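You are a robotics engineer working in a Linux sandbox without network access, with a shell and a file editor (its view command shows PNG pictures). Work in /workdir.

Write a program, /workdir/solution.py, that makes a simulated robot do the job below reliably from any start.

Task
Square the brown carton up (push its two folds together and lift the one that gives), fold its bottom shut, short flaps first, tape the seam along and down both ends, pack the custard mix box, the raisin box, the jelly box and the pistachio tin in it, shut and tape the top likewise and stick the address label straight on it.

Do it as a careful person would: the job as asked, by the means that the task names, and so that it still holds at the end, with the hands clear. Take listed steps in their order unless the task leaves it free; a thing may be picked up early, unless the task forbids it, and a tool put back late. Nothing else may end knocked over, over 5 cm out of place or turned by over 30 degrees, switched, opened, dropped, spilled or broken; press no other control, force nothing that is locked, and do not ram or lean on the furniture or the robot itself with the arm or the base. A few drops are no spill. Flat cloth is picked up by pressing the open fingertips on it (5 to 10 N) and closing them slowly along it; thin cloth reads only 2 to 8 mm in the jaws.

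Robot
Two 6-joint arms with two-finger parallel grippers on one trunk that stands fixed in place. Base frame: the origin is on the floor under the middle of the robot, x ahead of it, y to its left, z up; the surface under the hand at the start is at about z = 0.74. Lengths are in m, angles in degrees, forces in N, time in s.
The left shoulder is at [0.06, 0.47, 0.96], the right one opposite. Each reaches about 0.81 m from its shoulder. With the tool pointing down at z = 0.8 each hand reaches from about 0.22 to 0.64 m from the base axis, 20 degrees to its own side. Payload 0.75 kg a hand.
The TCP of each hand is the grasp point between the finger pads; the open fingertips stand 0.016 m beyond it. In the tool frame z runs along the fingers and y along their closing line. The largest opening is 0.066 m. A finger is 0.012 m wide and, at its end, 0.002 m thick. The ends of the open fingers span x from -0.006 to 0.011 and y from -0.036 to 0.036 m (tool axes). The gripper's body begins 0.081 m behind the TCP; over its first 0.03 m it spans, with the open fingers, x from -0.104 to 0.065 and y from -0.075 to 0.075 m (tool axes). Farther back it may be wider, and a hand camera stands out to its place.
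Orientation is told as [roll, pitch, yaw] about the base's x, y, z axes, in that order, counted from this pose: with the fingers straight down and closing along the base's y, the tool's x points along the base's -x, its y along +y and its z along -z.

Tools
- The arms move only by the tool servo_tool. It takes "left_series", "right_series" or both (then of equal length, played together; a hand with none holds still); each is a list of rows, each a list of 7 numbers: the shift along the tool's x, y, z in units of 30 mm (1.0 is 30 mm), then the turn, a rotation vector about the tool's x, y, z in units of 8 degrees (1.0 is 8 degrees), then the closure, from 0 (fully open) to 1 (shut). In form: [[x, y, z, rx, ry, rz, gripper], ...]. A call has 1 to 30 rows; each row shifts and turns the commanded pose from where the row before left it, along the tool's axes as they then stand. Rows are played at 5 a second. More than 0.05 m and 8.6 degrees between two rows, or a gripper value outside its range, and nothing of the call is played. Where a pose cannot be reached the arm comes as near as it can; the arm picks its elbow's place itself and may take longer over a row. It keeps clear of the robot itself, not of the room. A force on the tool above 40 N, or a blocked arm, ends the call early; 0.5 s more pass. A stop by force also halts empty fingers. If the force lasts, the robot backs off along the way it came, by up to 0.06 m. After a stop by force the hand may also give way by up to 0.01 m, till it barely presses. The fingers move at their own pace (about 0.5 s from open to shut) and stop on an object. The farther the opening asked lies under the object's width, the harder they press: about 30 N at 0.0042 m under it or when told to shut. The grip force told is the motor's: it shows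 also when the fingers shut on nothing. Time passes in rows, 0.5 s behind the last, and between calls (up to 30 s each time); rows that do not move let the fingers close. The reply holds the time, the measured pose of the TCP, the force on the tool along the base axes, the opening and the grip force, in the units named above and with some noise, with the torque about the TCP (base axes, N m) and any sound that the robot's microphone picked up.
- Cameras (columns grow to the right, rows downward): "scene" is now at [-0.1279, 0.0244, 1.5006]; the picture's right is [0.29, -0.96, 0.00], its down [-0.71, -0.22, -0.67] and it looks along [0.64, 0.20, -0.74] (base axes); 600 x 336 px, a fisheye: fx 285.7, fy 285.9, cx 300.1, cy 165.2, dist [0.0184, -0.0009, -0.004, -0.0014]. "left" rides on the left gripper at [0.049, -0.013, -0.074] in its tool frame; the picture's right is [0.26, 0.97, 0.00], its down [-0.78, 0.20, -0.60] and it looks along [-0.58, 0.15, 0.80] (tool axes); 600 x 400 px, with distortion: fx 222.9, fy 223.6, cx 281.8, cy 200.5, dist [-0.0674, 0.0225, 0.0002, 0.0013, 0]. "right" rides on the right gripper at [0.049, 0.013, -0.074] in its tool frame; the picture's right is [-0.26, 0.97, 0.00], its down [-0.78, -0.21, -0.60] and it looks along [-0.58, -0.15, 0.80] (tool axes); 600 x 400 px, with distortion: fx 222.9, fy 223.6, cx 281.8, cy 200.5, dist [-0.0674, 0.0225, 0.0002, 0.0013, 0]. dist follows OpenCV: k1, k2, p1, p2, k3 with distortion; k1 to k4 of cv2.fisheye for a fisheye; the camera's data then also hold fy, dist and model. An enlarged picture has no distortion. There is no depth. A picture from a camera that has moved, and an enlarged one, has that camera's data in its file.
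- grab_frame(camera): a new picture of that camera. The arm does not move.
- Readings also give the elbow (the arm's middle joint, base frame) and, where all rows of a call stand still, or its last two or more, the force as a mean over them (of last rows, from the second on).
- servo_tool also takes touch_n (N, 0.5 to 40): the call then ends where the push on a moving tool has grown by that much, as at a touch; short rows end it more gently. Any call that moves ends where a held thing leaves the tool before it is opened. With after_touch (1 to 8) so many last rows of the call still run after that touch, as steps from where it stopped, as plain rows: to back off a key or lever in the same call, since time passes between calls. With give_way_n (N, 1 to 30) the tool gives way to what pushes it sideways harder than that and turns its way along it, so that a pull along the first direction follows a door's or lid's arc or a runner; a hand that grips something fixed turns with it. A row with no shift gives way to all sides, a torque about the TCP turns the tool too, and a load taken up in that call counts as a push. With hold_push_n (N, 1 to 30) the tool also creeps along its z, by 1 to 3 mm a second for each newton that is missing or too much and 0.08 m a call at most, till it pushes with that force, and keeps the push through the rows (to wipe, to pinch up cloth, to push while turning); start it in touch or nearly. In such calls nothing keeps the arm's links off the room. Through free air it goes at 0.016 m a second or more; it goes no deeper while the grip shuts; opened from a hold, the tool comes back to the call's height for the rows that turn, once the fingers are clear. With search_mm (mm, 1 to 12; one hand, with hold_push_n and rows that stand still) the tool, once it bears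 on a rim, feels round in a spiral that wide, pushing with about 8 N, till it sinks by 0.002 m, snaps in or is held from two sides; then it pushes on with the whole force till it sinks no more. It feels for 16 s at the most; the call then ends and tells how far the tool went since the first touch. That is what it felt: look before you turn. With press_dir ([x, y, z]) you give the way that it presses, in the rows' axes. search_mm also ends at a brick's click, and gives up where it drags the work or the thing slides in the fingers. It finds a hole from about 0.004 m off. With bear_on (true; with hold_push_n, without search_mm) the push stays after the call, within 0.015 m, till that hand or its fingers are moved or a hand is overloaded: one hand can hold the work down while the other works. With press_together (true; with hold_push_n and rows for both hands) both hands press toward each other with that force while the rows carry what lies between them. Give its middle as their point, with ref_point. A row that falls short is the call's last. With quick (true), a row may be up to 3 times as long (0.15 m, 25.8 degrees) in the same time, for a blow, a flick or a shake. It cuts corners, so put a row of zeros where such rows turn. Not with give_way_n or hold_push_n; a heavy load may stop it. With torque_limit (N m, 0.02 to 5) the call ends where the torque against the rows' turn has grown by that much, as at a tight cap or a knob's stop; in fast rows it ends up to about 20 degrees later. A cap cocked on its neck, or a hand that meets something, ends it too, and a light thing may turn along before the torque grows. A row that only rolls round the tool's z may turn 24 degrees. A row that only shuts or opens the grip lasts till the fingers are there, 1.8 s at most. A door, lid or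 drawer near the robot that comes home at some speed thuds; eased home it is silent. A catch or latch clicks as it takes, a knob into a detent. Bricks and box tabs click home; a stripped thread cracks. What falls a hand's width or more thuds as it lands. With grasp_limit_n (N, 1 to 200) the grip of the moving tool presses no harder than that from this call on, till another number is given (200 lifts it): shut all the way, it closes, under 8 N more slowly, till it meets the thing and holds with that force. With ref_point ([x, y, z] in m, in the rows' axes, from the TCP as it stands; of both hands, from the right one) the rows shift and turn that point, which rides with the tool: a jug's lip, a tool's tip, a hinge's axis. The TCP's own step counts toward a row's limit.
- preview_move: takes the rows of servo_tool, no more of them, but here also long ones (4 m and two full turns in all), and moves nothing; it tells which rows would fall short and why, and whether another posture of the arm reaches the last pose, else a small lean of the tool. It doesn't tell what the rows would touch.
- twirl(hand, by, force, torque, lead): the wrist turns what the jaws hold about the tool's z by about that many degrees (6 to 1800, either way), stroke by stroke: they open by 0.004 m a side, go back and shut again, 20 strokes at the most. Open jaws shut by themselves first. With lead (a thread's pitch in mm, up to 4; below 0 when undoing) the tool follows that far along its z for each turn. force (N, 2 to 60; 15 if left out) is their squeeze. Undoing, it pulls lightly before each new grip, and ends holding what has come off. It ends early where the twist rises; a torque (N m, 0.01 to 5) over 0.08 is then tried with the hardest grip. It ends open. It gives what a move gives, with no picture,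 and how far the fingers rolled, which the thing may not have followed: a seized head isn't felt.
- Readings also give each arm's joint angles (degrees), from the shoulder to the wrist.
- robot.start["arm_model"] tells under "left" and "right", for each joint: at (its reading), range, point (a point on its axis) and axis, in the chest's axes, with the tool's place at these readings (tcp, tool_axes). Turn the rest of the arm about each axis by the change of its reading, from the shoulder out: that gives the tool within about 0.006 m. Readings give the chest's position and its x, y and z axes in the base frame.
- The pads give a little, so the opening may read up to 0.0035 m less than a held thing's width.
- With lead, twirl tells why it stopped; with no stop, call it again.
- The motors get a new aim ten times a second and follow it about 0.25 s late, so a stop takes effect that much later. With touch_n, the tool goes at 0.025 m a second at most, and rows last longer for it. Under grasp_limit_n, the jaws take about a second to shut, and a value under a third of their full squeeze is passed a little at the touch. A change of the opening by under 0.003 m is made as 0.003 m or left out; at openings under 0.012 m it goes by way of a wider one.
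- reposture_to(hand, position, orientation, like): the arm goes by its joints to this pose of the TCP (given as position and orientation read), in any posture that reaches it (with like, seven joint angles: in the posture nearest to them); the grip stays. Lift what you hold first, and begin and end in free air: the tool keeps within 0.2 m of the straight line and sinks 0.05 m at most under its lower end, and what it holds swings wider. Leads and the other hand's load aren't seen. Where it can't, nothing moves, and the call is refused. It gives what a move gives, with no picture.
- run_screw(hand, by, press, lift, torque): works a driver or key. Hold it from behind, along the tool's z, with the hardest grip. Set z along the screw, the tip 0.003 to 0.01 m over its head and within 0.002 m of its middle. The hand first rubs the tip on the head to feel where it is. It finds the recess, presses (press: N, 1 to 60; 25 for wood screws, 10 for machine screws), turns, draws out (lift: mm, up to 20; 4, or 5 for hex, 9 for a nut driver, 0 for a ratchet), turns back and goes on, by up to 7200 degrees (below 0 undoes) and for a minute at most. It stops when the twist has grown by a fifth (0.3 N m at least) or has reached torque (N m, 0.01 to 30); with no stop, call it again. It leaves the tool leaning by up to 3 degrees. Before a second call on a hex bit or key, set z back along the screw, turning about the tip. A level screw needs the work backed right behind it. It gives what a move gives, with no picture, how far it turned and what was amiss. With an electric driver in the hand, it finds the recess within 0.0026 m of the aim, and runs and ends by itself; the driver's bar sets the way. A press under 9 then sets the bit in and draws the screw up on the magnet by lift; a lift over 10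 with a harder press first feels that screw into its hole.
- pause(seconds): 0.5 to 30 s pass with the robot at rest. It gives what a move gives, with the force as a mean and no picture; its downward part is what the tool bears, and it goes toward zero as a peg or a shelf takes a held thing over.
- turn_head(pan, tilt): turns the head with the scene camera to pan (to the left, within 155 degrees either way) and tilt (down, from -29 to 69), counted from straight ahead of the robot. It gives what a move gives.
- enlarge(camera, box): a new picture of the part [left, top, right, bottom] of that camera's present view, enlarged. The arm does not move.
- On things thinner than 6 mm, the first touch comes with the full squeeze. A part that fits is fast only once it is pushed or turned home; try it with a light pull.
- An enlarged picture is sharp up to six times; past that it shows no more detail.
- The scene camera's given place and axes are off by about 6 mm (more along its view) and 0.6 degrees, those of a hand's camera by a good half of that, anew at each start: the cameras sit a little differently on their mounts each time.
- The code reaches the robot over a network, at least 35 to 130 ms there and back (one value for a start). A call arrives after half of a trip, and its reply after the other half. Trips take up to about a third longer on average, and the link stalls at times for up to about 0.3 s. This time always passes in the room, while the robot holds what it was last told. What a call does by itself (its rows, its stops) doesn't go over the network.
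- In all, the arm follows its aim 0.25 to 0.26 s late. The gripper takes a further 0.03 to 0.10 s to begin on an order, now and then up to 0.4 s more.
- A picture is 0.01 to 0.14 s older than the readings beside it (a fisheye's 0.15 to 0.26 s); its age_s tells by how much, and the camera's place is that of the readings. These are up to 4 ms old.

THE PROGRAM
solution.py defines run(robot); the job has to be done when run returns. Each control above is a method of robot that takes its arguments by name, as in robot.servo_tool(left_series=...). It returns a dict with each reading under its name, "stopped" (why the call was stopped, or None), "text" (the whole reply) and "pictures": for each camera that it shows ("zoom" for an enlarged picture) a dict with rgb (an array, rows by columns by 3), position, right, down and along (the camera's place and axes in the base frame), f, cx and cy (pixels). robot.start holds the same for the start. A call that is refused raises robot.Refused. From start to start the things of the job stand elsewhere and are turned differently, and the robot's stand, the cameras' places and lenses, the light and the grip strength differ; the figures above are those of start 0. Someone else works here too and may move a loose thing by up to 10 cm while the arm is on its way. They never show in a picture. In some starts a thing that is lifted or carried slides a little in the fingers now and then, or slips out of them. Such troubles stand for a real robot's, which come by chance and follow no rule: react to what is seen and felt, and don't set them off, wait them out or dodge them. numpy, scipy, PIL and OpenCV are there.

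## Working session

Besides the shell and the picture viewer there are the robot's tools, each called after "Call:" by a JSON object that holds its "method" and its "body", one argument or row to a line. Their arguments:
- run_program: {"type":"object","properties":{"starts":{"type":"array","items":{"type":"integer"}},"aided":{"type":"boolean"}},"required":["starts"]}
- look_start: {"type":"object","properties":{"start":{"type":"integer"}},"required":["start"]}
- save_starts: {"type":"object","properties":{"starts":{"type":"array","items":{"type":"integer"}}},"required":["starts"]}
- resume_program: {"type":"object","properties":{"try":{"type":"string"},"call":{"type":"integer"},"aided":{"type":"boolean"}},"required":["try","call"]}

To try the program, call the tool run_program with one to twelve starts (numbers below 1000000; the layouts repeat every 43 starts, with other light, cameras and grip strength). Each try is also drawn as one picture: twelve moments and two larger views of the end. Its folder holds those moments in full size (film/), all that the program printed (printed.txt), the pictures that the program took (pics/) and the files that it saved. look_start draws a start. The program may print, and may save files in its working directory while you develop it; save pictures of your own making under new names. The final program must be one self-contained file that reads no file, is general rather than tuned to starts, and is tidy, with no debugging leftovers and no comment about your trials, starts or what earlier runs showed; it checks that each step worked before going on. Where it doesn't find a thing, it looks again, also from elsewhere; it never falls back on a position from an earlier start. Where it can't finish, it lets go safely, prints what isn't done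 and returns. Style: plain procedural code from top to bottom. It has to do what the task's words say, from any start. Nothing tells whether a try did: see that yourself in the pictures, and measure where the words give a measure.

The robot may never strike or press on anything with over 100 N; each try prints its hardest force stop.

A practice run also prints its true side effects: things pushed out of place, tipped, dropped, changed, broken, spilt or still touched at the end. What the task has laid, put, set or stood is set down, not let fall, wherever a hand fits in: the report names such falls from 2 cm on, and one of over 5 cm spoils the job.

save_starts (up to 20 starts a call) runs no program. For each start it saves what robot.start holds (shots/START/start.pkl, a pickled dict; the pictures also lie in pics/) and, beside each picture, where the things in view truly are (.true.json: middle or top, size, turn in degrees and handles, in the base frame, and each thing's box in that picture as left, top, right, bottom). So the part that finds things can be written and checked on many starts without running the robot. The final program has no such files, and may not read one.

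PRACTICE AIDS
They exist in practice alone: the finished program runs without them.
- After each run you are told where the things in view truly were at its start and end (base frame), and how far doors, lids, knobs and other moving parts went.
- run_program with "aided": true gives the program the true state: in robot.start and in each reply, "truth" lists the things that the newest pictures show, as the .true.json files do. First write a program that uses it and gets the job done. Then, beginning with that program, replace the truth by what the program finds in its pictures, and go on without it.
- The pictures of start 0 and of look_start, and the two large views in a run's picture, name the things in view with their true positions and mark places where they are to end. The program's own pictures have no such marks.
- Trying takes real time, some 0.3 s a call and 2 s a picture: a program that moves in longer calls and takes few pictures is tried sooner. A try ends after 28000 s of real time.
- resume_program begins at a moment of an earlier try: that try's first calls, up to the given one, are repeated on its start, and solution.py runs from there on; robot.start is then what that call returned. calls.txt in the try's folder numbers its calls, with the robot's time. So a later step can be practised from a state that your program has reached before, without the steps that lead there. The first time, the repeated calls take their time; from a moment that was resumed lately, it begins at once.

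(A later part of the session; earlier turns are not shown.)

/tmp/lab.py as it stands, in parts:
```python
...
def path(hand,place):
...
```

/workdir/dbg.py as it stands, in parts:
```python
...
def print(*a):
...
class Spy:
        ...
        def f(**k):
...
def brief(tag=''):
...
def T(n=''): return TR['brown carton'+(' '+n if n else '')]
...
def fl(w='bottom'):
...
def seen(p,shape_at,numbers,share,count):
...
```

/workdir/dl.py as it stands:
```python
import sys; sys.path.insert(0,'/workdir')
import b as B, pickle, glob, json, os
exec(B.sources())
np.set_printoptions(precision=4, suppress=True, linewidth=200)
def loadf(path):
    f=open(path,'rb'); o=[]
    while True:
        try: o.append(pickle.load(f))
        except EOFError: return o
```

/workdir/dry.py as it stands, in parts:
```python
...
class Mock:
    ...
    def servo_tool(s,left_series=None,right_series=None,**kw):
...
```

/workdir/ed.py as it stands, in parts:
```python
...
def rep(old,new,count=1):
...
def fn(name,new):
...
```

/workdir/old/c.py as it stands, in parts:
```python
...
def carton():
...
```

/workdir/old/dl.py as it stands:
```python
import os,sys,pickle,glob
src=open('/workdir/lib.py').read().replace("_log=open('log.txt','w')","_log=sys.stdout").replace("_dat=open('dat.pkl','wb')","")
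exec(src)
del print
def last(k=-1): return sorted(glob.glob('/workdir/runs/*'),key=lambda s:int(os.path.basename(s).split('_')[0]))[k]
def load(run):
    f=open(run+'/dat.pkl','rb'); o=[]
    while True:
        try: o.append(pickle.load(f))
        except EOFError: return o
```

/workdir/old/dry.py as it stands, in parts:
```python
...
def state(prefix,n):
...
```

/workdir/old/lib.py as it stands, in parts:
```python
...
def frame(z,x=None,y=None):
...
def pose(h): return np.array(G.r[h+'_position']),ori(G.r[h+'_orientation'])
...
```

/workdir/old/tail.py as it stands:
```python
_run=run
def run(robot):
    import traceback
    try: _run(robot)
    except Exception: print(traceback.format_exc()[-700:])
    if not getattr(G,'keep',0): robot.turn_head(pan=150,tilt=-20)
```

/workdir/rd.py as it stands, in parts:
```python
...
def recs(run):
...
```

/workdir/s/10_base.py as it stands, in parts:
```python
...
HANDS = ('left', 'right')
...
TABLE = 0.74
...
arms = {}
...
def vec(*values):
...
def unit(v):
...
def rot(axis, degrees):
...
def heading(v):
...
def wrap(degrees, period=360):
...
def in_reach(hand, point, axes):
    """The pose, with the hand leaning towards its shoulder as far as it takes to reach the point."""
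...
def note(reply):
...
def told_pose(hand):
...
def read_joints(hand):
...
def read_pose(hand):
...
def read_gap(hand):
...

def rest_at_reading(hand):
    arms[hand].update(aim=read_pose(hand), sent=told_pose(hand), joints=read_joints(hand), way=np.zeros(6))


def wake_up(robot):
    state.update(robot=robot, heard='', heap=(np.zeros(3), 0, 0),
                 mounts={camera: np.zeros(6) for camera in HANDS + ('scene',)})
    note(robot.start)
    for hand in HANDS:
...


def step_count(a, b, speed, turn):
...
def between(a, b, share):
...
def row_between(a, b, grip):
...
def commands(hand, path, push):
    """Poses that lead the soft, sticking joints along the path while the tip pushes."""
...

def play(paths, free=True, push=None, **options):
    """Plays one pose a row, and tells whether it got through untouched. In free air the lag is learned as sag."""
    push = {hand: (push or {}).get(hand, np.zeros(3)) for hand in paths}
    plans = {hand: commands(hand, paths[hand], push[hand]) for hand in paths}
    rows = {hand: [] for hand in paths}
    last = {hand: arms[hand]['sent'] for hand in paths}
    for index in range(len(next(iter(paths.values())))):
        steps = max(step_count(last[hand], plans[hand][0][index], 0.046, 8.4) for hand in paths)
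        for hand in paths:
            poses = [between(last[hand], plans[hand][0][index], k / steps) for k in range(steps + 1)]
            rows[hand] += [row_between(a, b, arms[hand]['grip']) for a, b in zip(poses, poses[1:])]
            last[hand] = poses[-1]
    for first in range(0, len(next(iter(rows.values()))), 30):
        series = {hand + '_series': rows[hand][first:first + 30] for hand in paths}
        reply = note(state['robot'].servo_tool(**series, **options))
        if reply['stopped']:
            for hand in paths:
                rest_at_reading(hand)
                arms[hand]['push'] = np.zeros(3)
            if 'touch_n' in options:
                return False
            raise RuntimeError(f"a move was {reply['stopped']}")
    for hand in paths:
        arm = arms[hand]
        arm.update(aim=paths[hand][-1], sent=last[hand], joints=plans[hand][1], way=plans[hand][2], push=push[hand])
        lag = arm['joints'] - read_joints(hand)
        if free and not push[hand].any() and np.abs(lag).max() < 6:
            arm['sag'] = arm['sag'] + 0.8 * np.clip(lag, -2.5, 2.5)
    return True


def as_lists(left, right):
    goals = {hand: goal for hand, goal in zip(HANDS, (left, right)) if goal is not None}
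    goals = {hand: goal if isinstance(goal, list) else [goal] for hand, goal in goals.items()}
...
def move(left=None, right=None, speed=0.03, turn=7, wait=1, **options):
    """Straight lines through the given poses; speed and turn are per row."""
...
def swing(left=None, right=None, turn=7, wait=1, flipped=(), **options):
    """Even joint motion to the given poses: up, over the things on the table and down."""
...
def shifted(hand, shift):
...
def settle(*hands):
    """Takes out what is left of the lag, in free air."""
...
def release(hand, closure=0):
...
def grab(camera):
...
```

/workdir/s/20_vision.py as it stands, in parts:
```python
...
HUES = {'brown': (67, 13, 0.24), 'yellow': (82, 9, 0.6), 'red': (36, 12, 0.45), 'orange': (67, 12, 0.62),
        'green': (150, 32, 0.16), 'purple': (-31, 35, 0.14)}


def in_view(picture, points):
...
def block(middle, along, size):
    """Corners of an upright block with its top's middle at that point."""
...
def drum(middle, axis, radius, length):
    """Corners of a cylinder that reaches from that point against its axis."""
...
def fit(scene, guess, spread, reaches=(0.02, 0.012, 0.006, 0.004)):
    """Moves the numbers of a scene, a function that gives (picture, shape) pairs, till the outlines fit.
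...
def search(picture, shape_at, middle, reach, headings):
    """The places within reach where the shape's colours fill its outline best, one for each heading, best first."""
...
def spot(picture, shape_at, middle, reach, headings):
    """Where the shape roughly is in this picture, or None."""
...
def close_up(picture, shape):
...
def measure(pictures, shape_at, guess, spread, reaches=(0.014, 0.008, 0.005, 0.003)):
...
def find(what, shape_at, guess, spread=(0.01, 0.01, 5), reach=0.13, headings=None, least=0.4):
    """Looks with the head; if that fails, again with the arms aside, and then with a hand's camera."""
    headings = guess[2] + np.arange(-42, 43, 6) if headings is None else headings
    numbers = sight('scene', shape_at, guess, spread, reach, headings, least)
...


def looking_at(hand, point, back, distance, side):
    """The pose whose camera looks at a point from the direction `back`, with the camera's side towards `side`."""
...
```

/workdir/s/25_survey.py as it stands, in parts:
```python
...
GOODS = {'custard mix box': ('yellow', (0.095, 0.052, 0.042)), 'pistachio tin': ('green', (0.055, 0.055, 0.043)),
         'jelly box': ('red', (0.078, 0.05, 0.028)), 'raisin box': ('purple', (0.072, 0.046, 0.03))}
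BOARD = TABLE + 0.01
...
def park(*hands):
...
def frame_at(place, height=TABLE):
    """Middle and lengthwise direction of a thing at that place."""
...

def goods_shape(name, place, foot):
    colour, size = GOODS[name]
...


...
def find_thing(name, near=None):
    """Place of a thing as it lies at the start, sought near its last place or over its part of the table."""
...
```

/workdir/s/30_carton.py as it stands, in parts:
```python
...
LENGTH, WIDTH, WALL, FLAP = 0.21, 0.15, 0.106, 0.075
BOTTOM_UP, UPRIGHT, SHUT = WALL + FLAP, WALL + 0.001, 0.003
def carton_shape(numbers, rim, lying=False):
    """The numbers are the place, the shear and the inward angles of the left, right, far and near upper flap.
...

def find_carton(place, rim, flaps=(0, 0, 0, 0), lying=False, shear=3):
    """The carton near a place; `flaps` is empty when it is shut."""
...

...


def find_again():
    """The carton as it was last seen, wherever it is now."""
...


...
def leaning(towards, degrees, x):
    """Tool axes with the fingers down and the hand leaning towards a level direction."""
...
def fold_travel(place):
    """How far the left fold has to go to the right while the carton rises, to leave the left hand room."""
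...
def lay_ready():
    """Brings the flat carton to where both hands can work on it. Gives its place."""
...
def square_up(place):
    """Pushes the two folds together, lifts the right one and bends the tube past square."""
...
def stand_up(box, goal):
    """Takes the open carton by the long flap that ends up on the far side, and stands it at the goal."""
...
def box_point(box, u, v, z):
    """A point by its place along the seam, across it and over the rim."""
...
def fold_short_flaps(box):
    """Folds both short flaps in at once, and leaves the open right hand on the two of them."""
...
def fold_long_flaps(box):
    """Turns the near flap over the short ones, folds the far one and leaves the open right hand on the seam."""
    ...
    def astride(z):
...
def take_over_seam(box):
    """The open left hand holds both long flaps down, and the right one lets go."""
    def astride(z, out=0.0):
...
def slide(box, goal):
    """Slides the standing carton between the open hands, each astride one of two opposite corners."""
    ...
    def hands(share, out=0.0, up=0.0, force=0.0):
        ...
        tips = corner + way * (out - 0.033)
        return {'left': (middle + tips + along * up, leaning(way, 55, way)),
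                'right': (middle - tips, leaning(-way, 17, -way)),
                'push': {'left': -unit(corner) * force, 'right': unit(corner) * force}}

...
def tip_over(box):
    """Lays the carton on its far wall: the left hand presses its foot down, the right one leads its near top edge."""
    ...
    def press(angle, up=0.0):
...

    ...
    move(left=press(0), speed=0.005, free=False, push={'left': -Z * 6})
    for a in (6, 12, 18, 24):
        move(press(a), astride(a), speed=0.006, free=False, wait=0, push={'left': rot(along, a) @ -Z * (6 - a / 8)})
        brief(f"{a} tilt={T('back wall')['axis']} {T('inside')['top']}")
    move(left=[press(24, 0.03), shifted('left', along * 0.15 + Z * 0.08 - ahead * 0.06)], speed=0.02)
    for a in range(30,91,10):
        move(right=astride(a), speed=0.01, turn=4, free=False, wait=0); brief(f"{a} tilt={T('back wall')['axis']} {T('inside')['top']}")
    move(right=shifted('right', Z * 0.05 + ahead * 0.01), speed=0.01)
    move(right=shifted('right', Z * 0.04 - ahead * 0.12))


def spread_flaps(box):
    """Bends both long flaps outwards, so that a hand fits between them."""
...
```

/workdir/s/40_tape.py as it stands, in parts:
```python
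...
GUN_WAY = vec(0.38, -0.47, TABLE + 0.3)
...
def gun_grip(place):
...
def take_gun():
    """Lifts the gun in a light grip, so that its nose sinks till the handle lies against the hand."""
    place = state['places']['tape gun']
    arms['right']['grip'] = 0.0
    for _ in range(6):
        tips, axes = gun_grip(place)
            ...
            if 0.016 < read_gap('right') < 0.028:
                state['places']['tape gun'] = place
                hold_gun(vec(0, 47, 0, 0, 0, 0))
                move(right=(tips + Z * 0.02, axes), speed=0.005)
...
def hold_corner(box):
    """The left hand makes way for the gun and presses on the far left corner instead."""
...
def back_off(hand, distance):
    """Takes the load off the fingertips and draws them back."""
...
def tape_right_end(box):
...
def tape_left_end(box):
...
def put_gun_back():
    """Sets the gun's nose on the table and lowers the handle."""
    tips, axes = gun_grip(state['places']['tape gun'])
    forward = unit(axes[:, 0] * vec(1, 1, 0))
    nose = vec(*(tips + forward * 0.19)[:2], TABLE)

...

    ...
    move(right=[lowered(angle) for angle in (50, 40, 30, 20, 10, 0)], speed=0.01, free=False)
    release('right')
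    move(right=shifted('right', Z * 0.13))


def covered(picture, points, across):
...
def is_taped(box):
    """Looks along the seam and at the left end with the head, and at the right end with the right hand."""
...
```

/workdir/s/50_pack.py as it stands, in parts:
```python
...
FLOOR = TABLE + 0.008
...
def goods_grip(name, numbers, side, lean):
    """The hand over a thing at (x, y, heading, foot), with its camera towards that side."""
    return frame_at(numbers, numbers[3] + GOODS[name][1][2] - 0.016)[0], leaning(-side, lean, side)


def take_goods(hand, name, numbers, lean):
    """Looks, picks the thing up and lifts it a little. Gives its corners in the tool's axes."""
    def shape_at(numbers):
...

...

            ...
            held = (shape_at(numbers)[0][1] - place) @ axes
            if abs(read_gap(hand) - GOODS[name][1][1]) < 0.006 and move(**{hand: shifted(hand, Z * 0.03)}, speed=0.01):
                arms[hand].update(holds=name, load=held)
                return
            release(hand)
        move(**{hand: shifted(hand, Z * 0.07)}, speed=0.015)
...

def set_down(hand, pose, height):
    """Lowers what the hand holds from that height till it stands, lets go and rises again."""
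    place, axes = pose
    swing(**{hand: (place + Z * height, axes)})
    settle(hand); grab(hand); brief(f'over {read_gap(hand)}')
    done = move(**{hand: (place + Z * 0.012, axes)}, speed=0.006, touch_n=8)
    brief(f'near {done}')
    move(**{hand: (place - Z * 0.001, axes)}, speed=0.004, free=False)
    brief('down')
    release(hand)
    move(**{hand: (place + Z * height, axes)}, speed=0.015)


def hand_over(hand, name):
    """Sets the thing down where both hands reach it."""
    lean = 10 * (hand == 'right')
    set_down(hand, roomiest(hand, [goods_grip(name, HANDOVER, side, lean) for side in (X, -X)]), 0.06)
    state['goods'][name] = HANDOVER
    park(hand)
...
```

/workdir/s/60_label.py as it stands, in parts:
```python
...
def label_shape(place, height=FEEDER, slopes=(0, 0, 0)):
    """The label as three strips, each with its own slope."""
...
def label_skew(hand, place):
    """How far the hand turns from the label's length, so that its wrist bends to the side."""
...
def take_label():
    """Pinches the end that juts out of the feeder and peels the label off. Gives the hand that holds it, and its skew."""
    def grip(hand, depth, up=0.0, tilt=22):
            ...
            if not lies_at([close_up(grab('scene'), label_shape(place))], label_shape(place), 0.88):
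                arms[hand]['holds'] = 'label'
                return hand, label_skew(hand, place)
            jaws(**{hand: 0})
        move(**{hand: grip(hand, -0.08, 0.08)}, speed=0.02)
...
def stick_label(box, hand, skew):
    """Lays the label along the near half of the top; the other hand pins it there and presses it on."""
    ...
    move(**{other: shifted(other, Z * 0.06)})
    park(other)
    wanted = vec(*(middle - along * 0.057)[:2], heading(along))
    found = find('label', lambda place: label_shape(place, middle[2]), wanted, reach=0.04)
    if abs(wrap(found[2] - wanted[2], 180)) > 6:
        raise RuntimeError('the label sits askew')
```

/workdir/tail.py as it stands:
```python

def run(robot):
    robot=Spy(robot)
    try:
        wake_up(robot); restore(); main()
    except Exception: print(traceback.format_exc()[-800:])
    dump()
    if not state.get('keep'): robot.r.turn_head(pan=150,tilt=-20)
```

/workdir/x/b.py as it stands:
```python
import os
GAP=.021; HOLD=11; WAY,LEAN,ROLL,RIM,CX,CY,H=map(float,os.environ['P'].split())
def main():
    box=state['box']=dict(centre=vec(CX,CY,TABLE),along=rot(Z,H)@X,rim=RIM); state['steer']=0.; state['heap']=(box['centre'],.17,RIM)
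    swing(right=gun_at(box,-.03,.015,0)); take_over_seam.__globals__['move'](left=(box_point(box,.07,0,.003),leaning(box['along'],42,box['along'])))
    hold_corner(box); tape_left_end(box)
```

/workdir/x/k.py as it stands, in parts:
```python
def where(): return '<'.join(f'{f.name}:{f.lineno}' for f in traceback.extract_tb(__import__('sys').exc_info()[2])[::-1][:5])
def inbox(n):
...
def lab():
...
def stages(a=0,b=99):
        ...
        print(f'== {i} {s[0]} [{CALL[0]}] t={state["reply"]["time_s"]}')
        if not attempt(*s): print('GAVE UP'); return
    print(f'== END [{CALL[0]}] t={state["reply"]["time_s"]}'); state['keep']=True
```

```bash
cd /workdir; cp -r s old/s_088; python3 - <<'E'
from ed import *
# ---- vision
fn('sight','''
def match(camera, shape_at, guess, spread, reach, headings):
    """The numbers of a shape, which begin with its place, from one new picture, and how well they fit."""
    picture = grab(camera)
    place = spot(picture, lambda place: shape_at(np.append(place, guess[3:])), guess, reach, headings)
    if place is None:
        return guess, 0
    guess = np.append(place, guess[3:])
    if camera == 'scene':
        picture = close_up(picture, shape_at(guess))
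    numbers, share, count = measure([picture], shape_at, guess, spread)
    seen(picture, shape_at, numbers, share, count)
    return numbers, share * (count > 10)


def sight(camera, shape_at, guess, spread, reach, headings, least=0.4):
    """As `match`, but only the numbers, and None if the shape isn't seen well."""
    numbers, share = match(camera, shape_at, guess, spread, reach, headings)
    return numbers if share > least else None
''')
# ---- carton
fn('find_carton','''
def find_carton(*guesses):
    """The carton, as the best fitting guess of (place, rim, flaps, lying); `flaps` is empty when it is shut."""
    def model(place, rim, flaps, lying):
        return (lambda numbers: carton_shape(numbers, rim + SHUT * (len(flaps) == 0), lying), vec(*place, 0, *flaps),
                [0.01, 0.01, 5, 10 if lying and rim == BOTTOM_UP else 3] + [10] * len(flaps))

    best = guesses[0]
    if len(guesses) > 1:
        best = max(guesses, key=lambda guess: match('scene', *model(*guess), 0.13, guess[0][2] + TURNS)[1])
    (shape_at, guess, spread), (_, rim, flaps, lying) = model(*best), best
    numbers = find('carton', shape_at, guess, spread, least=0.58)
    centre, along = frame_at(numbers)
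    state['heap'] = (centre, 0.2, 0.16) if lying else (centre, 0.17, rim + FLAP * bool(len(flaps)))
    state['guesses'] = [(numbers[:3], rim, numbers[4:], lying)]
    state['box'] = {'centre': centre, 'along': along, 'rim': rim, 'place': numbers[:3], 'shear': numbers[3],
                    'flaps': numbers[4:], 'lying': lying, 'shape': shape_at(numbers)}
    return state['box']
''')
fn('find_again','''
def expect(place, rim, flaps=(0, 0, 0, 0), lying=False):
    """Notes how the next deed should leave the carton."""
    state['guesses'].append((place, rim, flaps, lying))


def find_again():
    """The carton, as it was last seen or as it is expected."""
    return find_carton(*state['guesses'])
''')
rep("headings = guess[2] + np.arange(-42, 43, 6) if headings is None else headings","headings = guess[2] + TURNS if headings is None else headings")
rep("""        'green': (150, 32, 0.16), 'purple': (-31, 35, 0.14)}
""","""        'green': (150, 32, 0.16), 'purple': (-31, 35, 0.14)}
TURNS = np.arange(-42, 43, 6)
""")
rep("""    state.update(robot=robot, heard='', heap=(np.zeros(3), 0, 0),
""","""    state.update(robot=robot, heard='', heap=(np.zeros(3), 0, 0), guesses=[], gun_home=None, label=None,
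                 dropped=set(), on_side=set(), stacks={-1: 0, 1: 0},
""")
rep("""        return {'left': (middle + tips + along * up, leaning(way, 55, way)),
                'right': (middle - tips, leaning(-way, 17, -way)),""","""        return {'left': in_reach('left', middle + tips + along * up, leaning(way, 55, way)),
                'right': in_reach('right', middle - tips, leaning(-way, 17, -way)),""")
rep("""    for a in (6, 12, 18, 24):
        move(press(a), astride(a), speed=0.006, free=False, wait=0, push={'left': rot(along, a) @ -Z * (6 - a / 8)})
        brief(f"{a} tilt={T('back wall')['axis']} {T('inside')['top']}")
""","""    for angle in (6, 12, 18, 24):
        move(press(angle), astride(angle), speed=0.006, free=False, wait=0,
             push={'left': rot(along, angle) @ -Z * (6 - angle / 8)})
""")
rep("""    for a in range(30,91,10):
        move(right=astride(a), speed=0.01, turn=4, free=False, wait=0); brief(f"{a} tilt={T('back wall')['axis']} {T('inside')['top']}")
""","""    for angle in range(30, 91, 10):
        move(right=astride(angle), speed=0.01, turn=4, free=False, wait=0)
""")
# ---- goods
fn('goods_shape','''
def goods_size(name):
    """Length, width and height of a thing as it lies."""
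    return vec(*GOODS[name][1])[[0, 2, 1] if name in state['on_side'] else [0, 1, 2]]


def goods_shape(name, place, foot):
    colour, size = GOODS[name][0], goods_size(name)
    top, along = frame_at(place, foot + size[2])
    lit = size - vec(0.0008, 0.0008, 0.002)
    return [(colour, drum(top, Z, lit[0] / 2 - 0.001, lit[2] - 0.001) if 'tin' in name else block(top, along, lit))]
''')
rep("numbers[3] + GOODS[name][1][2] - 0.016","numbers[3] + goods_size(name)[2] - 0.016")
rep("""            if abs(read_gap(hand) - GOODS[name][1][1]) < 0.006 and move(**{hand: shifted(hand, Z * 0.03)}, speed=0.01):
                arms[hand].update(holds=name, load=held)
                return
""","""            if abs(read_gap(hand) - goods_size(name)[1]) < 0.006:
                arms[hand].update(holds=name, load=held)
                move(**{hand: shifted(hand, Z * 0.03)}, speed=0.01)
                return
""")
rep('''"""Looks, picks the thing up and lifts it a little. Gives its corners in the tool's axes."""''','''"""Looks, picks the thing up and lifts it a little."""''')
fn('set_down','''
def set_down(hand, pose, height):
    """Lowers what the hand holds from that height till it stands, lets go and rises again."""
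    place, axes = pose
    swing(**{hand: (place + Z * height, axes)})
    settle(hand)
    brief(f'over {read_gap(hand)}')
    if not move(**{hand: (place + Z * 0.012, axes)}, speed=0.006, touch_n=8):
        brief('touched')
        if read_gap(hand) < 0.012 or read_pose(hand)[0][2] > place[2] + 0.025:
            raise RuntimeError(f"the {arms[hand]['holds']} has not come down in its place")
        move(**{hand: shifted(hand, -Z * 0.004)}, speed=0.004, free=False)
    else:
        move(**{hand: (place - Z * 0.001, axes)}, speed=0.004, free=False)
    brief('down')
    release(hand)
    move(**{hand: (place + Z * height, axes)}, speed=0.015)
''')
fn('pack','''
def is_packed(box, name, foot):
    """Looks into the carton with the right hand."""
    arms['right']['grip'] = 0.0
    swing(right=looking_at('right', box_point(box, 0, 0, -0.05), Z, 0.3, -box['along']), wait=3)
    score, place = search(grab('right'), lambda place: goods_shape(name, place, FLOOR + foot), box['centre'], 0.09, range(0, 180, 15))[0]
    print('packed?', name, round(score, 2), place)
    park('right')
    return score > 0.3


def find_dropped(name):
    """Seeks a thing that has slipped out of the fingers; it may have landed on its side."""
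    def shape_at(numbers):
        return goods_shape(name, numbers, numbers[3])

    def fits(on_side):
        state['on_side'] = on_side
        return match('scene', shape_at, state['goods'][name], spread, 0.2, headings)[1] + 0.1 * (name not in on_side)

    spread, headings = (0.01, 0.01, 5, 0.0001), range(0, 180, 10)
    if 'tin' not in name:
        state['on_side'] = max(state['on_side'] - {name}, state['on_side'] | {name}, key=fits)
    state['goods'][name] = find(name, shape_at, state['goods'][name], spread, 0.2, headings)


def pack(name):
    """Puts the thing into that end of the carton which is less full."""
    box = bring_to(BENCH)
    end = min(state['stacks'], key=state['stacks'].get)
    foot = state['stacks'][end]
    if name not in state['dropped'] or not is_packed(box, name, foot):
        if name in state['dropped']:
            find_dropped(name)
            state['dropped'].remove(name)
        if state['goods'][name][1] > 0:
            take_goods('left', name, state['goods'][name], 0)
            hand_over('left', name)
        take_goods('right', name, state['goods'][name], 10)
        inside = vec(*box_point(box, 0.046 * end, 0, 0)[:2], 0, FLOOR + foot)
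        set_down('right', goods_grip(name, inside, box['along'] * end, 10), 0.21 - foot)
        if not is_packed(box, name, foot):
            state['dropped'].add(name)
            raise RuntimeError(f'the {name} is not seen in the carton')
    state['stacks'][end] += goods_size(name)[2]
    print(inbox(name))
''')
# ---- gun
rep("""                state['places']['tape gun'] = place
                hold_gun""","""                state['gun_home'] = place if state['gun_home'] is None else state['gun_home']
                hold_gun""")
rep("""    tips, axes = gun_grip(state['places']['tape gun'])
    forward""","""    tips, axes = gun_grip(state['gun_home'])
    forward""")
rep("""    release('right')
    move(right=shifted('right', Z * 0.13))
""","""    release('right')
    state['places']['tape gun'], state['gun_home'] = state['gun_home'], None
    move(right=shifted('right', Z * 0.13))
""")
rep("""    place = state['places']['tape gun']
    arms['right']['grip'] = 0.0
""","""    place = state['places']['tape gun'] if state['gun_home'] is None else find_thing('tape gun')
    arms['right']['grip'] = 0.0
""")
# ---- label
rep('''"""Pinches the end that juts out of the feeder and peels the label off. Gives the hand that holds it, and its skew."""''','''"""Pinches the end that juts out of the feeder and peels the label off."""''')
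rep("""                arms[hand]['holds'] = 'label'
                return hand, label_skew(hand, place)
""","""                arms[hand]['holds'], state['label'] = 'label', (hand, label_skew(hand, place))
                return
""")
rep("""    park(other)
    wanted = vec(*(middle - along * 0.057)[:2], heading(along))
    found = find('label', lambda place: label_shape(place, middle[2]), wanted, reach=0.04)
    if abs(wrap(found[2] - wanted[2], 180)) > 6:
        raise RuntimeError('the label sits askew')
""","""    park(other)


def check_label(box):
    end = box_point(box, 0.057, -0.032, SHUT)
    wanted = vec(*end[:2], heading(-box['along']))
    found = find('label', lambda place: label_shape(place, end[2]), wanted, reach=0.04)
    if abs(wrap(found[2] - wanted[2], 180)) > 6:
        raise RuntimeError('the label sits askew')
""")
E
cat > s/70_job.py <<'E'
# ---------------------------------------------------------------- the job

BENCH, TIPPING = vec(0.375, -0.21, 122), vec(0.295, -0.17, 94)


def bring_to(goal):
    """Finds the carton and, unless it stands there, takes it to the goal."""
    for _ in range(4):
        box = find_again()
        if not box['lying'] and (np.abs(wrap(box['place'] - goal)) < (0.018, 0.018, 6)).all():
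            brief('stands ' + fl(box))
            return box
        expect(goal, box['rim'], box['flaps'])
        if len(box['flaps']):
            stand_up(box, goal)
        else:
            slide(box, goal)
        park(*HANDS)
    raise RuntimeError('the carton cannot be brought into place')


def open_carton():
    place = state['places']['carton'] = lay_ready()
    square_up(place)
    park(*HANDS)
    middle, along = frame_at(place)
    rim = middle + along * (0.075 - fold_travel(place)) - np.cross(along, Z) * WALL / 2
    find_carton((vec(*rim[:2], heading(along)), BOTTOM_UP, (0, 0, 0, 0), True))
    brief('lying ' + fl('bottom'))


def shut_and_tape():
    box = bring_to(BENCH)
    if len(box['flaps']):
        fold_short_flaps(box)
        fold_long_flaps(box)
        expect(box['place'], box['rim'], ())
    take_over_seam(box)
    park('right')
    box = find_carton((box['place'], box['rim'], (), False))
    take_gun()
    tape_right_end(box)
    hold_corner(box)
    tape_left_end(box)
    put_gun_back()
    back_off('left', 0.05)
    release('left')
    park(*HANDS)
    if not is_taped(find_again()):
        raise RuntimeError('the tape leaves part of the seam bare')
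    brief('sealed ' + fl(state['box']))


def turn_over():
    if not find_again()['lying']:
        box = bring_to(TIPPING)
        rim = box['centre'] + np.cross(box['along'], Z) * 0.105
        expect(vec(*rim[:2], box['place'][2]), UPRIGHT, lying=True)
        tip_over(box)
        park(*HANDS)
        if not find_again()['lying']:
            raise RuntimeError('the carton has not tipped over')
    brief('tipped ' + fl('top'))


def make_ready_for_packing():
    box = bring_to(BENCH)
    expect(box['place'], UPRIGHT, (0, 0, -20, -25))
    spread_flaps(box)
    park(*HANDS)
    if find_again()['flaps'][2:].max() > -8:
        raise RuntimeError('the long flaps do not stay open')


def fetch_label():
    bring_to(BENCH)
    take_label()


def label_carton():
    hand, skew = state['label']
    if arms[hand]['holds']:
        stick_label(find_again(), hand, skew)
    check_label(find_again())
    print(lab())


def let_go(hand):
    """Sets down what the hand holds, but for the label, or notes where it was lost, and draws the hand back."""
    arms[hand].update(aim=read_pose(hand), joints=read_joints(hand), way=np.zeros(6), push=np.zeros(3))
    holds, (x, y, z) = arms[hand]['holds'], arms[hand]['aim'][0]
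    if holds == 'label':
        move(**{hand: shifted(hand, Z * 0.05)}, speed=0.01)
    elif holds == 'tape gun' and read_gap(hand) > 0.012:
        move(right=shifted(hand, Z * max(0.01, GUN_WAY[2] + 0.05 - z)), speed=0.015)
        put_gun_back()
    elif holds in GOODS:
        move(**{hand: shifted(hand, Z * max(0.01, TABLE + 0.24 - z))}, speed=0.015)
        if read_gap(hand) > 0.012:
            hand_over(hand, holds)
        else:
            release(hand)
            state['goods'][holds] = vec(x, y, 0, TABLE)
            state['dropped'].add(holds)
    else:
        release(hand, min(arms[hand]['grip'], 0.65))
        back_off(hand, 0.03)
        move(**{hand: shifted(hand, Z * 0.02)})


def attempt(name, step, *details):
    """Does a step, and tells whether it got through without trouble."""
    try:
        step(*details)
        return True
    except (RuntimeError, state['robot'].Refused) as trouble:
        print(f'TROUBLE [{CALL[0]}] {name}: {trouble}', where())
        return False


def recover():
    for hand in HANDS[::-1]:
        any(attempt(f'draw the {hand} hand back', let_go, hand) for _ in range(3))
    any(attempt('move the arms aside', park, *HANDS) for _ in range(2))


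def achieve(name, step, *details):
    """Does a step, and begins it anew where it goes wrong."""
    for _ in range(4):
        if attempt(name, step, *details):
            return True
        recover()
    return False


STEPS = [('find the things', survey), ('square the carton up', open_carton), ('shut and tape the bottom', shut_and_tape),
         ('turn the carton over', turn_over), ('stand the carton open', make_ready_for_packing),
         *[('pack the ' + name, pack, name) for name in GOODS], ('shut and tape the top', shut_and_tape),
         ('take the label', fetch_label), ('stick the label on', label_carton)]
E
sed -i 's/if not attempt(\*s)/if not achieve(*s)/' x/k.py; cat dry.py x/d.py; grep -n "state\b" rp.py vz.py | head
```

```text
"""dry.py [truthRUN N]: run solution.py on an ideal robot from /tmp/from.pkl or start 19"""
import sys,os,pickle,builtins,traceback,json,glob,numpy as np
import b as B
if os.path.exists('/tmp/from.pkl'): d=pickle.load(open('/tmp/from.pkl','rb')); st,tr=d[2],dict(d[3]); sent={h:d[1][h]['sent'] for h in d[1]}
else:
    st=pickle.load(open('/workdir/shots/19/start.pkl','rb')); tr={t['name']:t for t in json.load(open('/workdir/shots/19/pics/000_scene.true.json'))['things']}; sent=None
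if len(sys.argv)>2: tr.update([x for x in B.load(sys.argv[1]) if x[0]<=int(sys.argv[2])][-1][3])
src=open('/workdir/solution.py').read().replace("open('log.txt','w')","open('/tmp/dry.log','w')").replace("open('dat.pkl','wb')","open('/dev/null','wb')")
L={'DRY':1}; exec(src,L); globals().update({k:L[k] for k in 'vec solve chain Rotation HANDS rot X Y Z DOWN TIP'.split()})
L['JOINT_LAG']*=0
BOX={'rail':((-.022,-.075,-.141),(.022,.075,-.097)),'mount':((-.106,-.025,-.166),(0,.025,-.097)),'cam':((0,-.012,-.116),(.066,.012,-.086)),'motor':((-.03,-.03,-.246),(.03,.03,-.141)),'fing':((-.02,-.04,-.097),(.02,.04,-.056))}
GR={n:np.stack(np.meshgrid(*[np.linspace(x,y,max(2,int((y-x)/.02)+1)) for x,y in zip(a,b)]),-1).reshape(-1,3) for n,(a,b) in BOX.items()}
A=np.radians(np.arange(0,360,20)); GUN=np.array([(x,y,z) for z in(-.029,0,.029) for x,y in [(-.105+.055*np.cos(a),.058+.055*np.sin(a)) for a in A]+[(.012*np.cos(a),.012*np.sin(a)) for a in A[::3]]+[(-x,.033+d) for x in np.arange(.16,.3,.02) for d in(-.012,.012)]+[(-x,-.012+x*.19) for x in np.arange(.02,.16,.02)]])
GR['tip']=np.array([(0,0,-z) for z in(0,.02,.04)])
def cloud(h,q):
    (p,R),_,pt=chain(h,q); P=[];N=[]
    for n,g in GR.items():
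        g=g+(vec(0,-.013 if h=='left' else .013,0) if n=='cam' else 0); P.append(p+g@R.T); N+=[n]*len(g)
    for k in np.linspace(0,1,8):
        for o in np.vstack([np.eye(3),-np.eye(3)])*.03: P.append([pt[2]+(pt[3]-pt[2])*k+o]); N.append('arm')
    if h=='right' and L['arms'][h]['point'].any():
        m,A=L['held_gun'](L['state']['gun']); g=m+(GUN+L['ROLLER'])@A.T; P.append(p+g@R.T); N+=['gun']*len(g)
    return np.vstack(P),N
class Mock:
    Refused=KeyError
    def __init__(s):
        s.r=dict(st); s.r['truth']=list(tr.values()); s.r['stopped']=None; s.r['text']=''; s.r['heard']='rip snap'; s.start=dict(s.r); s.n=0
        s.q={h:np.delete(st[h+'_joint angles'],2) for h in HANDS}
        s.P={h:(vec(*st[h+'_position']),Rotation.from_euler('xyz',st[h+'_orientation'],degrees=True).as_matrix()@DOWN) for h in HANDS}
        if sent: s.P={h:(p-R[:,2]*TIP,R) for h,(p,R) in sent.items()}
    def out(s):
        s.n+=1
        for h in HANDS:
            s.r[h+'_position']=list(s.P[h][0]); s.r[h+'_orientation']=list(Rotation.from_matrix(s.P[h][1]@DOWN).as_euler('xyz',degrees=True)); s.r[h+'_joint angles']=list(np.insert(s.q[h],2,0)); s.r[h+'_force']=[0,0,0]
            s.r[h+'_finger_gap']=L.get('GAP',.004) if L['arms'][h]['grip']>.9 else .066
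        pic=dict(rgb=np.zeros((336,600,3),np.uint8),position=vec(-.13,0,1.5),right=-Y,down=vec(-.8,0,-.6),along=vec(.6,0,-.8),f=285,cx=300,cy=165)
        return {**s.r,'pictures':{k:pic for k in('scene','left','right','zoom')}}
    def servo_tool(s,left_series=None,right_series=None,**kw):
        S={h:x for h,x in(('left',left_series),('right',right_series)) if x}; gap=(9,);low={h:(9,) for h in HANDS}; w={h:999 for h in HANDS}; jump=0; plat=''; near=(9,)
        for i in range(len(next(iter(S.values())))):
            for h,x in S.items():
                r=x[i]; p,R=s.P[h]; assert np.linalg.norm(r[:3])*.03<=.05 and np.linalg.norm(r[3:6])*8<=8.6,r
                p,R=s.P[h]=(p+R@vec(*r[:3])*.03,R@Rotation.from_rotvec(np.radians(vec(*r[3:6])*8)).as_matrix()); q=solve(h,(p+R[:,2]*TIP,R),s.q[h]); jump=max(jump,np.abs(q-s.q[h]).max()); s.q[h]=q; w[h]=min(w[h],abs(q[4]))
            C={h:cloud(h,s.q[h]) for h in HANDS}
            D=np.linalg.norm(C['left'][0][:,None]-C['right'][0][None],axis=2); a,b=np.unravel_index(D.argmin(),D.shape)
            gap=min(gap,(round(D[a,b],3),C['left'][1][a],C['right'][1][b]))
            for h in S:
                k=C[h][0][:,2].argmin(); low[h]=min(low[h],(round(C[h][0][k,2]-.74,3),C[h][1][k]))
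                bx=L['state'].get('box')
                if bx:
                    o=C[h][0]-bx['centre']; dd=np.maximum.reduce([abs(o@bx['along'])-.11,abs(o@np.cross(bx['along'],Z))-.078,o[:,2]-bx['rim']-.004]); dd[[n in('tip','fing') for n in C[h][1]]]=9; k=dd.argmin(); near=min(near,(round(dd[k],3),h,C[h][1][k]))
                if not(h=='right' and 'gun' in C[h][1]):
                    o=C[h][0]; m=(abs(o[:,1]+.45)<.08)&(abs(o[:,0]-.47)<.16)&(o[:,2]<.81)
                    if m.any(): plat+=' ONGUN' if 'ONGUN' not in plat else ''
                if ((C[h][0][:,0]<.195)&(C[h][0][:,2]<.845)).any(): plat=f' PLATFORM {h}'
        m=plat
        if near[0]<(-.024 if near[-1]=='gun' else .012): m+=f' BOX{near}'
        if gap[0]<.025: m+=f' GAP{gap}'
        for h in S:
            if low[h][0]<(.03 if low[h][1] not in('tip','fing') else 0): m+=f' LOW {h}{low[h]}'
            if w[h]<12: m+=f' SING {h} {w[h]:.0f}'
        if jump>15: m+=f' JUMP {jump:.0f}'
        if m or V: builtins.print(s.n+1,{h[0]:' '.join(str(int(x)) for x in s.q[h]) for h in S},m.replace('np.float64',''))
        return s.out()
    def __getattr__(s,n): return lambda **k: s.out()
def _sight(camera,shape_at,guess,*a): return np.array(guess,float)
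L.update(close_up=lambda *a:None,covered=lambda *a:True,lay_ready=lambda:vec(.39,-.15,93),inbox=lambda n:'',lab=lambda:'')
L.update(shot=lambda *a:None,sight=_sight,lies_at=lambda *a:True,measure_gun=lambda:None,gun_note=lambda t:None,grab=lambda c:None,enlarge=lambda *a:None,brief=lambda t='':builtins.print('   -',t[:30]) if V else None)
V=os.environ.get('V')
try:
    L['wake_up'](L['Spy'](Mock())); L['restore'](); L['main'](); print('dry ok')
except Exception: print(traceback.format_exc()[-500:])
def main():
    state['places']={'custard mix box':vec(0.2897,0.1955,92.7835),'pistachio tin':vec(0.2895,0.3208,0.),'jelly box':vec(0.4,0.3106,-2.937),'raisin box':vec(0.4003,0.1906,92.9732),'tape gun':vec(0.502,-0.411,-3),'carton':vec(.39,-.15,93)}
    state['goods']={name: np.append(state['places'][name], BOARD) for name in GOODS}
    def g(h):
        import inspect; f=inspect.stack()[1]
        return {'pinch_card':.003,'take_gun':.022}.get(f.function) or GOODS[f.frame.f_locals.get('name','jelly box')][1][1]
    globals()['read_gap']=g
    park(*HANDS); stages(1)
rp.py:5:    d=[x for x in loadf(rdir(r)+'/dat.pkl') if x[0]<=call][-1]; arms.update(d[1]); state.update(d[4]); state['reply']=d[2]; return d
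rp.py:7:    """name like 089_zoom; call picks the arms' state"""
```

```bash
cd /workdir; grep -h "STOP" runs/0[678]*/log.txt | sed 's/STOP [0-9]* //; s/[0-9.]\+/N/g' | sort | uniq -c | sort -rn | head -20; grep -n -B3 -A6 "STOP.*left the\|STOP.*slip" runs/080_start0/log.txt runs/082_start8/log.txt | cut -c1-220 | head -40
```

```text
      9 stopped in row N (left hand): the force on the tool changed by as much as was asked; the commanded pose now li
      5 stopped in row N (right hand): the force on the tool passed its limit at N N (the readings are from after the
      4 stopped in row N (left hand): the force on the tool passed its limit at N N (the readings are from after the 
      2 stopped in row N (right hand): the held thing left the tool; the commanded pose is now the measured one
      2 stopped in row N (right hand): the force on the tool passed its limit at N N (the readings are from after th
      1 stopped in row N (right hand): the force on the tool changed by as much as was asked; the commanded pose now 
      1 stopped in row N (right hand): the arm was blocked (hand on something outside); the commanded pose is now the 
      1 stopped in row N (left hand): the arm was blocked; the commanded pose is now the measured one
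      1 stopped in row N (left hand): the arm was blocked (hand on something outside); the commanded pose is now the m
runs/080_start0/log.txt-168-[378] seen 31 right 296,-39 [0.9 0.7] 1.00 54
runs/080_start0/log.txt-169-  lies [-0.1  0.1] 1.0 47
runs/080_start0/log.txt-170-[382] take jelly box 0.0493 |l 328,501,270 e-2,1,10 F2,0,1 |r 296,-42,16 e1,-3,1 F-1,0,8
runs/080_start0/log.txt:171:STOP 384 stopped in row 4 (right hand): the held thing left the tool; the commanded pose is now the measured one
runs/080_start0/log.txt-172-TROUBLE [384] pack the jelly box: a move was stopped in row 4 (right hand): the held thing left the tool; the commanded pose is now the measured one play:236<swing:295<set_down:1460<pack:1486<
runs/080_start0/log.txt-173-[395] seen 32 scene 374,-215 [123.    0.8 -12.3  -0.1 -25.4 -26.5] 0.88 239
runs/080_start0/log.txt-174-[395] stands l=0 r=0 f=-28 b=-26 w=88.9 c=378,-214,748 -58 |r 300,-638,256 e0,2,-4 F3,-3,1
runs/080_start0/log.txt-175-[398] seen 33 right 305,-27 [-1.3  0.7] 1.00 58
runs/080_start0/log.txt-176-  lies [0.1 0.2] 1.0 50
runs/080_start0/log.txt-177-[402] take jelly box 0.0493 |r 306,-29,15 e1,-1,0 F-2,-2,5
--
runs/082_start8/log.txt-138-[310] seen 24 right 560,-474 [10.6] 0.88 91
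runs/082_start8/log.txt-139-  lies [-0.1 -0.5] 0.75 67
runs/082_start8/log.txt-140-[314] gun 0.022 13.3 |l 345,-154,190 e2,1,6 F-2,3,24 |r 521,-498,9 e-2,1,-1 F-2,0,3
runs/082_start8/log.txt:141:STOP 316 stopped in row 9 (right hand): the held thing left the tool; the commanded pose is now the measured one
runs/082_start8/log.txt-142-TROUBLE [316] shut and tape the bottom: a move was stopped in row 9 (right hand): the held thing left the tool; the commanded pose is now the measured one play:236<move:262<take_gun:1253<shut_
runs/082_start8/log.txt-143-STOP 320 stopped in row 23 (right hand): the force on the tool passed its limit at 46 N (the readings are from after th
runs/082_start8/log.txt-144-solution.py", line 1726, in attempt
runs/082_start8/log.txt-145-    let_go()
runs/082_start8/log.txt-146-    ~~~~~~^^
runs/082_start8/log.txt-147-  File "solution.py", line 1707, in let_go
```

```bash
cd /workdir; python3 - <<'E'
import sys; sys.path.insert(0,'/workdir')
from rd import *
for run,cs in (('080_start0',(383,384,385)),('082_start8',(315,316,317))):
    R=recs(run)
    for c in cs: print(c,R[c][2]['right_finger_gap'],R[c][2]['stopped'],R[c][2].get('heard'))
import glob
for r in sorted(glob.glob('runs/08[02]*')):
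    R=recs(r.split('/')[1])
    for c,x in R.items():
        s=x[2].get('stopped')
        if s and 'as much' in s: print(r,c,s); break
E
```

```text
383 0.0493 None None
384 0.0288 stopped in row 4 (right hand): the held thing left the tool; the commanded pose is now the measured one None
385 0.0227 None None
315 0.0218 None None
316 0.0 stopped in row 9 (right hand): the held thing left the tool; the commanded pose is now the measured one None
317 0.0 None None
runs/082_start15 570 stopped in row 2 (left hand): the force on the tool changed by as much as was asked; the commanded pose now lies on the row's line, as far along as the tool got
runs/082_start7 422 stopped in row 27 (right hand): the force on the tool changed by as much as was asked; the commanded pose now lies on the row's line, as far along as the tool got
```

```bash
cd /workdir; python3 - <<'E'
from ed import *
fn('play','''
def play(paths, free=True, push=None, **options):
    """Plays one pose a row, and tells whether it got through untouched. In free air the lag is learned as sag."""
    push = {hand: (push or {}).get(hand, np.zeros(3)) for hand in paths}
    plans = {hand: commands(hand, paths[hand], push[hand]) for hand in paths}
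    sent = {hand: [arms[hand]['sent']] for hand in paths}
    for stage in zip(*(plans[hand][0] for hand in paths)):
        steps = max(step_count(sent[hand][-1], goal, 0.046, 8.4) for hand, goal in zip(paths, stage))
        for hand, goal in zip(paths, stage):
            sent[hand] += [between(sent[hand][-1], goal, k / steps) for k in range(1, steps + 1)]
    for first in range(0, len(sent[hand]) - 1, 30):
        poses = {hand: sent[hand][first:first + 31] for hand in paths}
        series = {hand + '_series': [row_between(a, b, arms[hand]['grip']) for a, b in zip(part, part[1:])]
                  for hand, part in poses.items()}
        stopped = note(state['robot'].servo_tool(**series, **options))['stopped']
        for hand, part in poses.items():
            arms[hand]['sent'] = part[-1]
            if stopped:
                rest_at_reading(hand)
            if stopped and "on the row's line" in stopped:
                way = unit(part[-1][0] - part[0][0])
                arms[hand]['sent'] = (part[0][0] + way * (way @ (told_pose(hand)[0] - part[0][0])), part[-1][1])
                return False
        if stopped:
            raise RuntimeError(f'a move was {stopped}')
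    for hand in paths:
        arm = arms[hand]
        arm.update(aim=paths[hand][-1], joints=plans[hand][1], way=plans[hand][2], push=push[hand])
        lag = arm['joints'] - read_joints(hand)
        if free and not push[hand].any() and np.abs(lag).max() < 6:
            arm['sag'] = arm['sag'] + 0.8 * np.clip(lag, -2.5, 2.5)
    return True
''')
fn('rest_at_reading','''
def aim_at_reading(hand):
    arms[hand].update(aim=read_pose(hand), joints=read_joints(hand), way=np.zeros(6), push=np.zeros(3))


def rest_at_reading(hand):
    """After a stop, the robot counts its rows from the measured pose."""
    aim_at_reading(hand)
    arms[hand]['sent'] = told_pose(hand)
''')
rep("""    arms[hand].update(aim=read_pose(hand), joints=read_joints(hand), way=np.zeros(6), push=np.zeros(3))
    holds, (x""","""    aim_at_reading(hand)
    holds, (x""")
rep("if read_gap(hand) < 0.012 or read_pose(hand)[0][2] > place[2] + 0.025:","if read_pose(hand)[0][2] > place[2] + 0.025:")
rep("""    any(attempt('move the arms aside', park, *HANDS) for _ in range(2))
""","""    if any(attempt('move the arms aside', park, *HANDS) for _ in range(2)):
        for hand in HANDS:
            attempt(f'steady the {hand} arm', reposture, hand, arms[hand]['joints'])
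""")
rep("""                    'flaps': numbers[4:], 'lying': lying, 'shape': shape_at(numbers)}""",
"""                    'flaps': numbers[4:], 'open': (numbers[6:] < 45).any(), 'lying': lying, 'shape': shape_at(numbers)}""")
rep("""        if len(box['flaps']):
            stand_up""","""        if box['open']:
            stand_up""")
rep("""    if len(box['flaps']):
        fold_short_flaps(box)
        fold_long_flaps(box)
        expect(box['place'], box['rim'], ())
    take_over_seam(box)
    park('right')
    box = find_carton((box['place'], box['rim'], (), False))
""","""    if box['open']:
        fold_short_flaps(box)
        expect(box['place'], box['rim'], (55, 55, 0, 0))
        expect(box['place'], box['rim'], AJAR)
        fold_long_flaps(box)
    take_over_seam(box)
    park('right')
    box = find_carton((box['place'], box['rim'], (), False))
    expect(box['place'], box['rim'], AJAR)
""")
rep("""    if not is_taped(find_again()):""","""    if not is_taped(find_carton((box['place'], box['rim'], (), False))):""")
rep("BENCH, TIPPING = vec(0.375, -0.21, 122), vec(0.295, -0.17, 94)\n","BENCH, TIPPING = vec(0.375, -0.21, 122), vec(0.295, -0.17, 94)\nAJAR = (80, 80, 72, 72)\n")
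rep("""                    'flaps': numbers[4:], 'open'""","""                    'flaps': numbers[4:], 'open'""")
E
grep -n "'shear'\]" s/*.py | head; cat > x/d.py <<'E'
def main():
    state['places']={'custard mix box':vec(0.2897,0.1955,92.7835),'pistachio tin':vec(0.2895,0.3208,0.),'jelly box':vec(0.4,0.3106,-2.937),'raisin box':vec(0.4003,0.1906,92.9732),'tape gun':vec(0.502,-0.411,-3),'carton':vec(.39,-.15,93)}
    state['goods']={name: np.append(state['places'][name], BOARD) for name in GOODS}
    def g(h):
        import inspect; f=inspect.stack()[1]
        return {'pinch_card':.003,'take_gun':.022}.get(f.function) or GOODS[f.frame.f_locals.get('name','jelly box')][1][1]
    globals().update(read_gap=g,square_up=lambda p:None,search=lambda *a:[(1,0)],match=lambda c,s,guess,*a:(np.array(guess,float),CALL[0]*0+1+len(guess)*0+NS()))
    park(*HANDS); stages(1)
N_=[0]
def NS(): N_[0]+=1e-6; return N_[0]
E
sed -i "s/s.r\['heard'\]='rip snap'/s.r['heard']='rip rip snap'/" dry.py; ./b.py k,d && python3 dry.py | tail -30; grep -E "TROUBLE|==|GAVE" /tmp/dry.log | cut -c1-220
```

```text
s/30_carton.py:219:        first_edge = box['centre'] + along * WIDTH / 2 * sin(box['shear']) + ahead * box['rim']
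231 {'l': '65 54 58 0 66 65'}  BOX((0.008), 'left', 'rail')
232 {'l': '65 49 56 0 74 65'}  BOX((0.011), 'left', 'rail')
237 {'r': '66 40 87 -12 48 -106'}  PLATFORM right
238 {'r': '66 40 87 -12 48 -106'}  PLATFORM right
239 {'r': '66 36 87 -11 52 -107'}  PLATFORM right
255 {'l': '72 49 71 -66 16 -102', 'r': '38 22 94 0 63 6'}  PLATFORM left
256 {'l': '72 49 71 -66 16 -102', 'r': '38 24 96 0 59 6'}  PLATFORM left
257 {'l': '75 28 97 -84 17 -82'}  PLATFORM left
258 {'l': '87 37 94 57 -42 -65'}  SING left 0
259 {'l': '82 50 73 61 -34 -74'}  PLATFORM left
273 {'l': '69 30 83 -17 25 24'}  SING left 1
280 {'r': '6 21 110 -1 43 -166'}  ONGUN
281 {'r': '6 28 111 -1 36 -166'}  ONGUN
282 {'r': '6 28 111 -1 36 -166'}  ONGUN
283 {'r': '6 25 111 -1 39 -166'}  LOW right((-0.133), 'gun')
284 {'r': '6 10 103 -1 61 -166'}  LOW right((-0.103), 'gun')
285 {'r': '6 10 103 -1 61 -166'}  LOW right((0.017), 'gun')
288 {'r': '-21 40 84 63 81 -59'}  LOW right((0.021), 'gun')
289 {'r': '-20 38 88 64 80 -60'}  LOW right((0.021), 'gun')
290 {'r': '-17 38 89 64 81 -58'}  BOX((-0.029), 'right', 'gun') LOW right((0.022), 'gun')
291 {'r': '-18 36 88 64 82 -55'}  BOX((-0.028), 'right', 'gun') LOW right((0.028), 'gun')
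305 {'l': '47 57 54 70 52 -96'}  JUMP 27
318 {'r': '88 56 52 -68 102 34'}  BOX((-0.025), 'right', 'gun')
319 {'r': '89 58 52 -68 101 36'}  BOX((-0.027), 'right', 'gun')
321 {'r': '88 58 52 -68 102 35'}  BOX((-0.029), 'right', 'gun')
322 {'r': '86 32 75 -55 83 52'}  BOX((-0.027), 'right', 'gun')
327 {'r': '6 28 111 -1 36 -166'}  LOW right((-0.138), 'gun')
328 {'r': '6 28 111 -1 36 -166'}  LOW right((-0.138), 'gun')
329 {'r': '6 12 105 -1 57 -166'}  ONGUN
dry ok
== 1 square the carton up [1] t=0.0
== 2 shut and tape the bottom [2] t=0.0
== 3 turn the carton over [100] t=0.0
== 4 stand the carton open [128] t=0.0
== 5 pack the custard mix box [147] t=0.0
== 6 pack the pistachio tin [172] t=0.0
== 7 pack the jelly box [198] t=0.0
== 8 pack the raisin box [222] t=0.0
== 9 shut and tape the top [247] t=0.0
== 10 take the label [335] t=0.0
TROUBLE [371] take the label: the label cannot be taken from its feeder take_label:1655<fetch_label:1789<attempt:1826
TROUBLE [418] take the label: the label cannot be taken from its feeder take_label:1655<fetch_label:1789<attempt:1826
TROUBLE [465] take the label: the label cannot be taken from its feeder take_label:1655<fetch_label:1789<attempt:1826
TROUBLE [512] take the label: the label cannot be taken from its feeder take_label:1655<fetch_label:1789<attempt:1826
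GAVE UP
```

```bash
cd /workdir; ./b.py k,a
```

```text
(no output)
```

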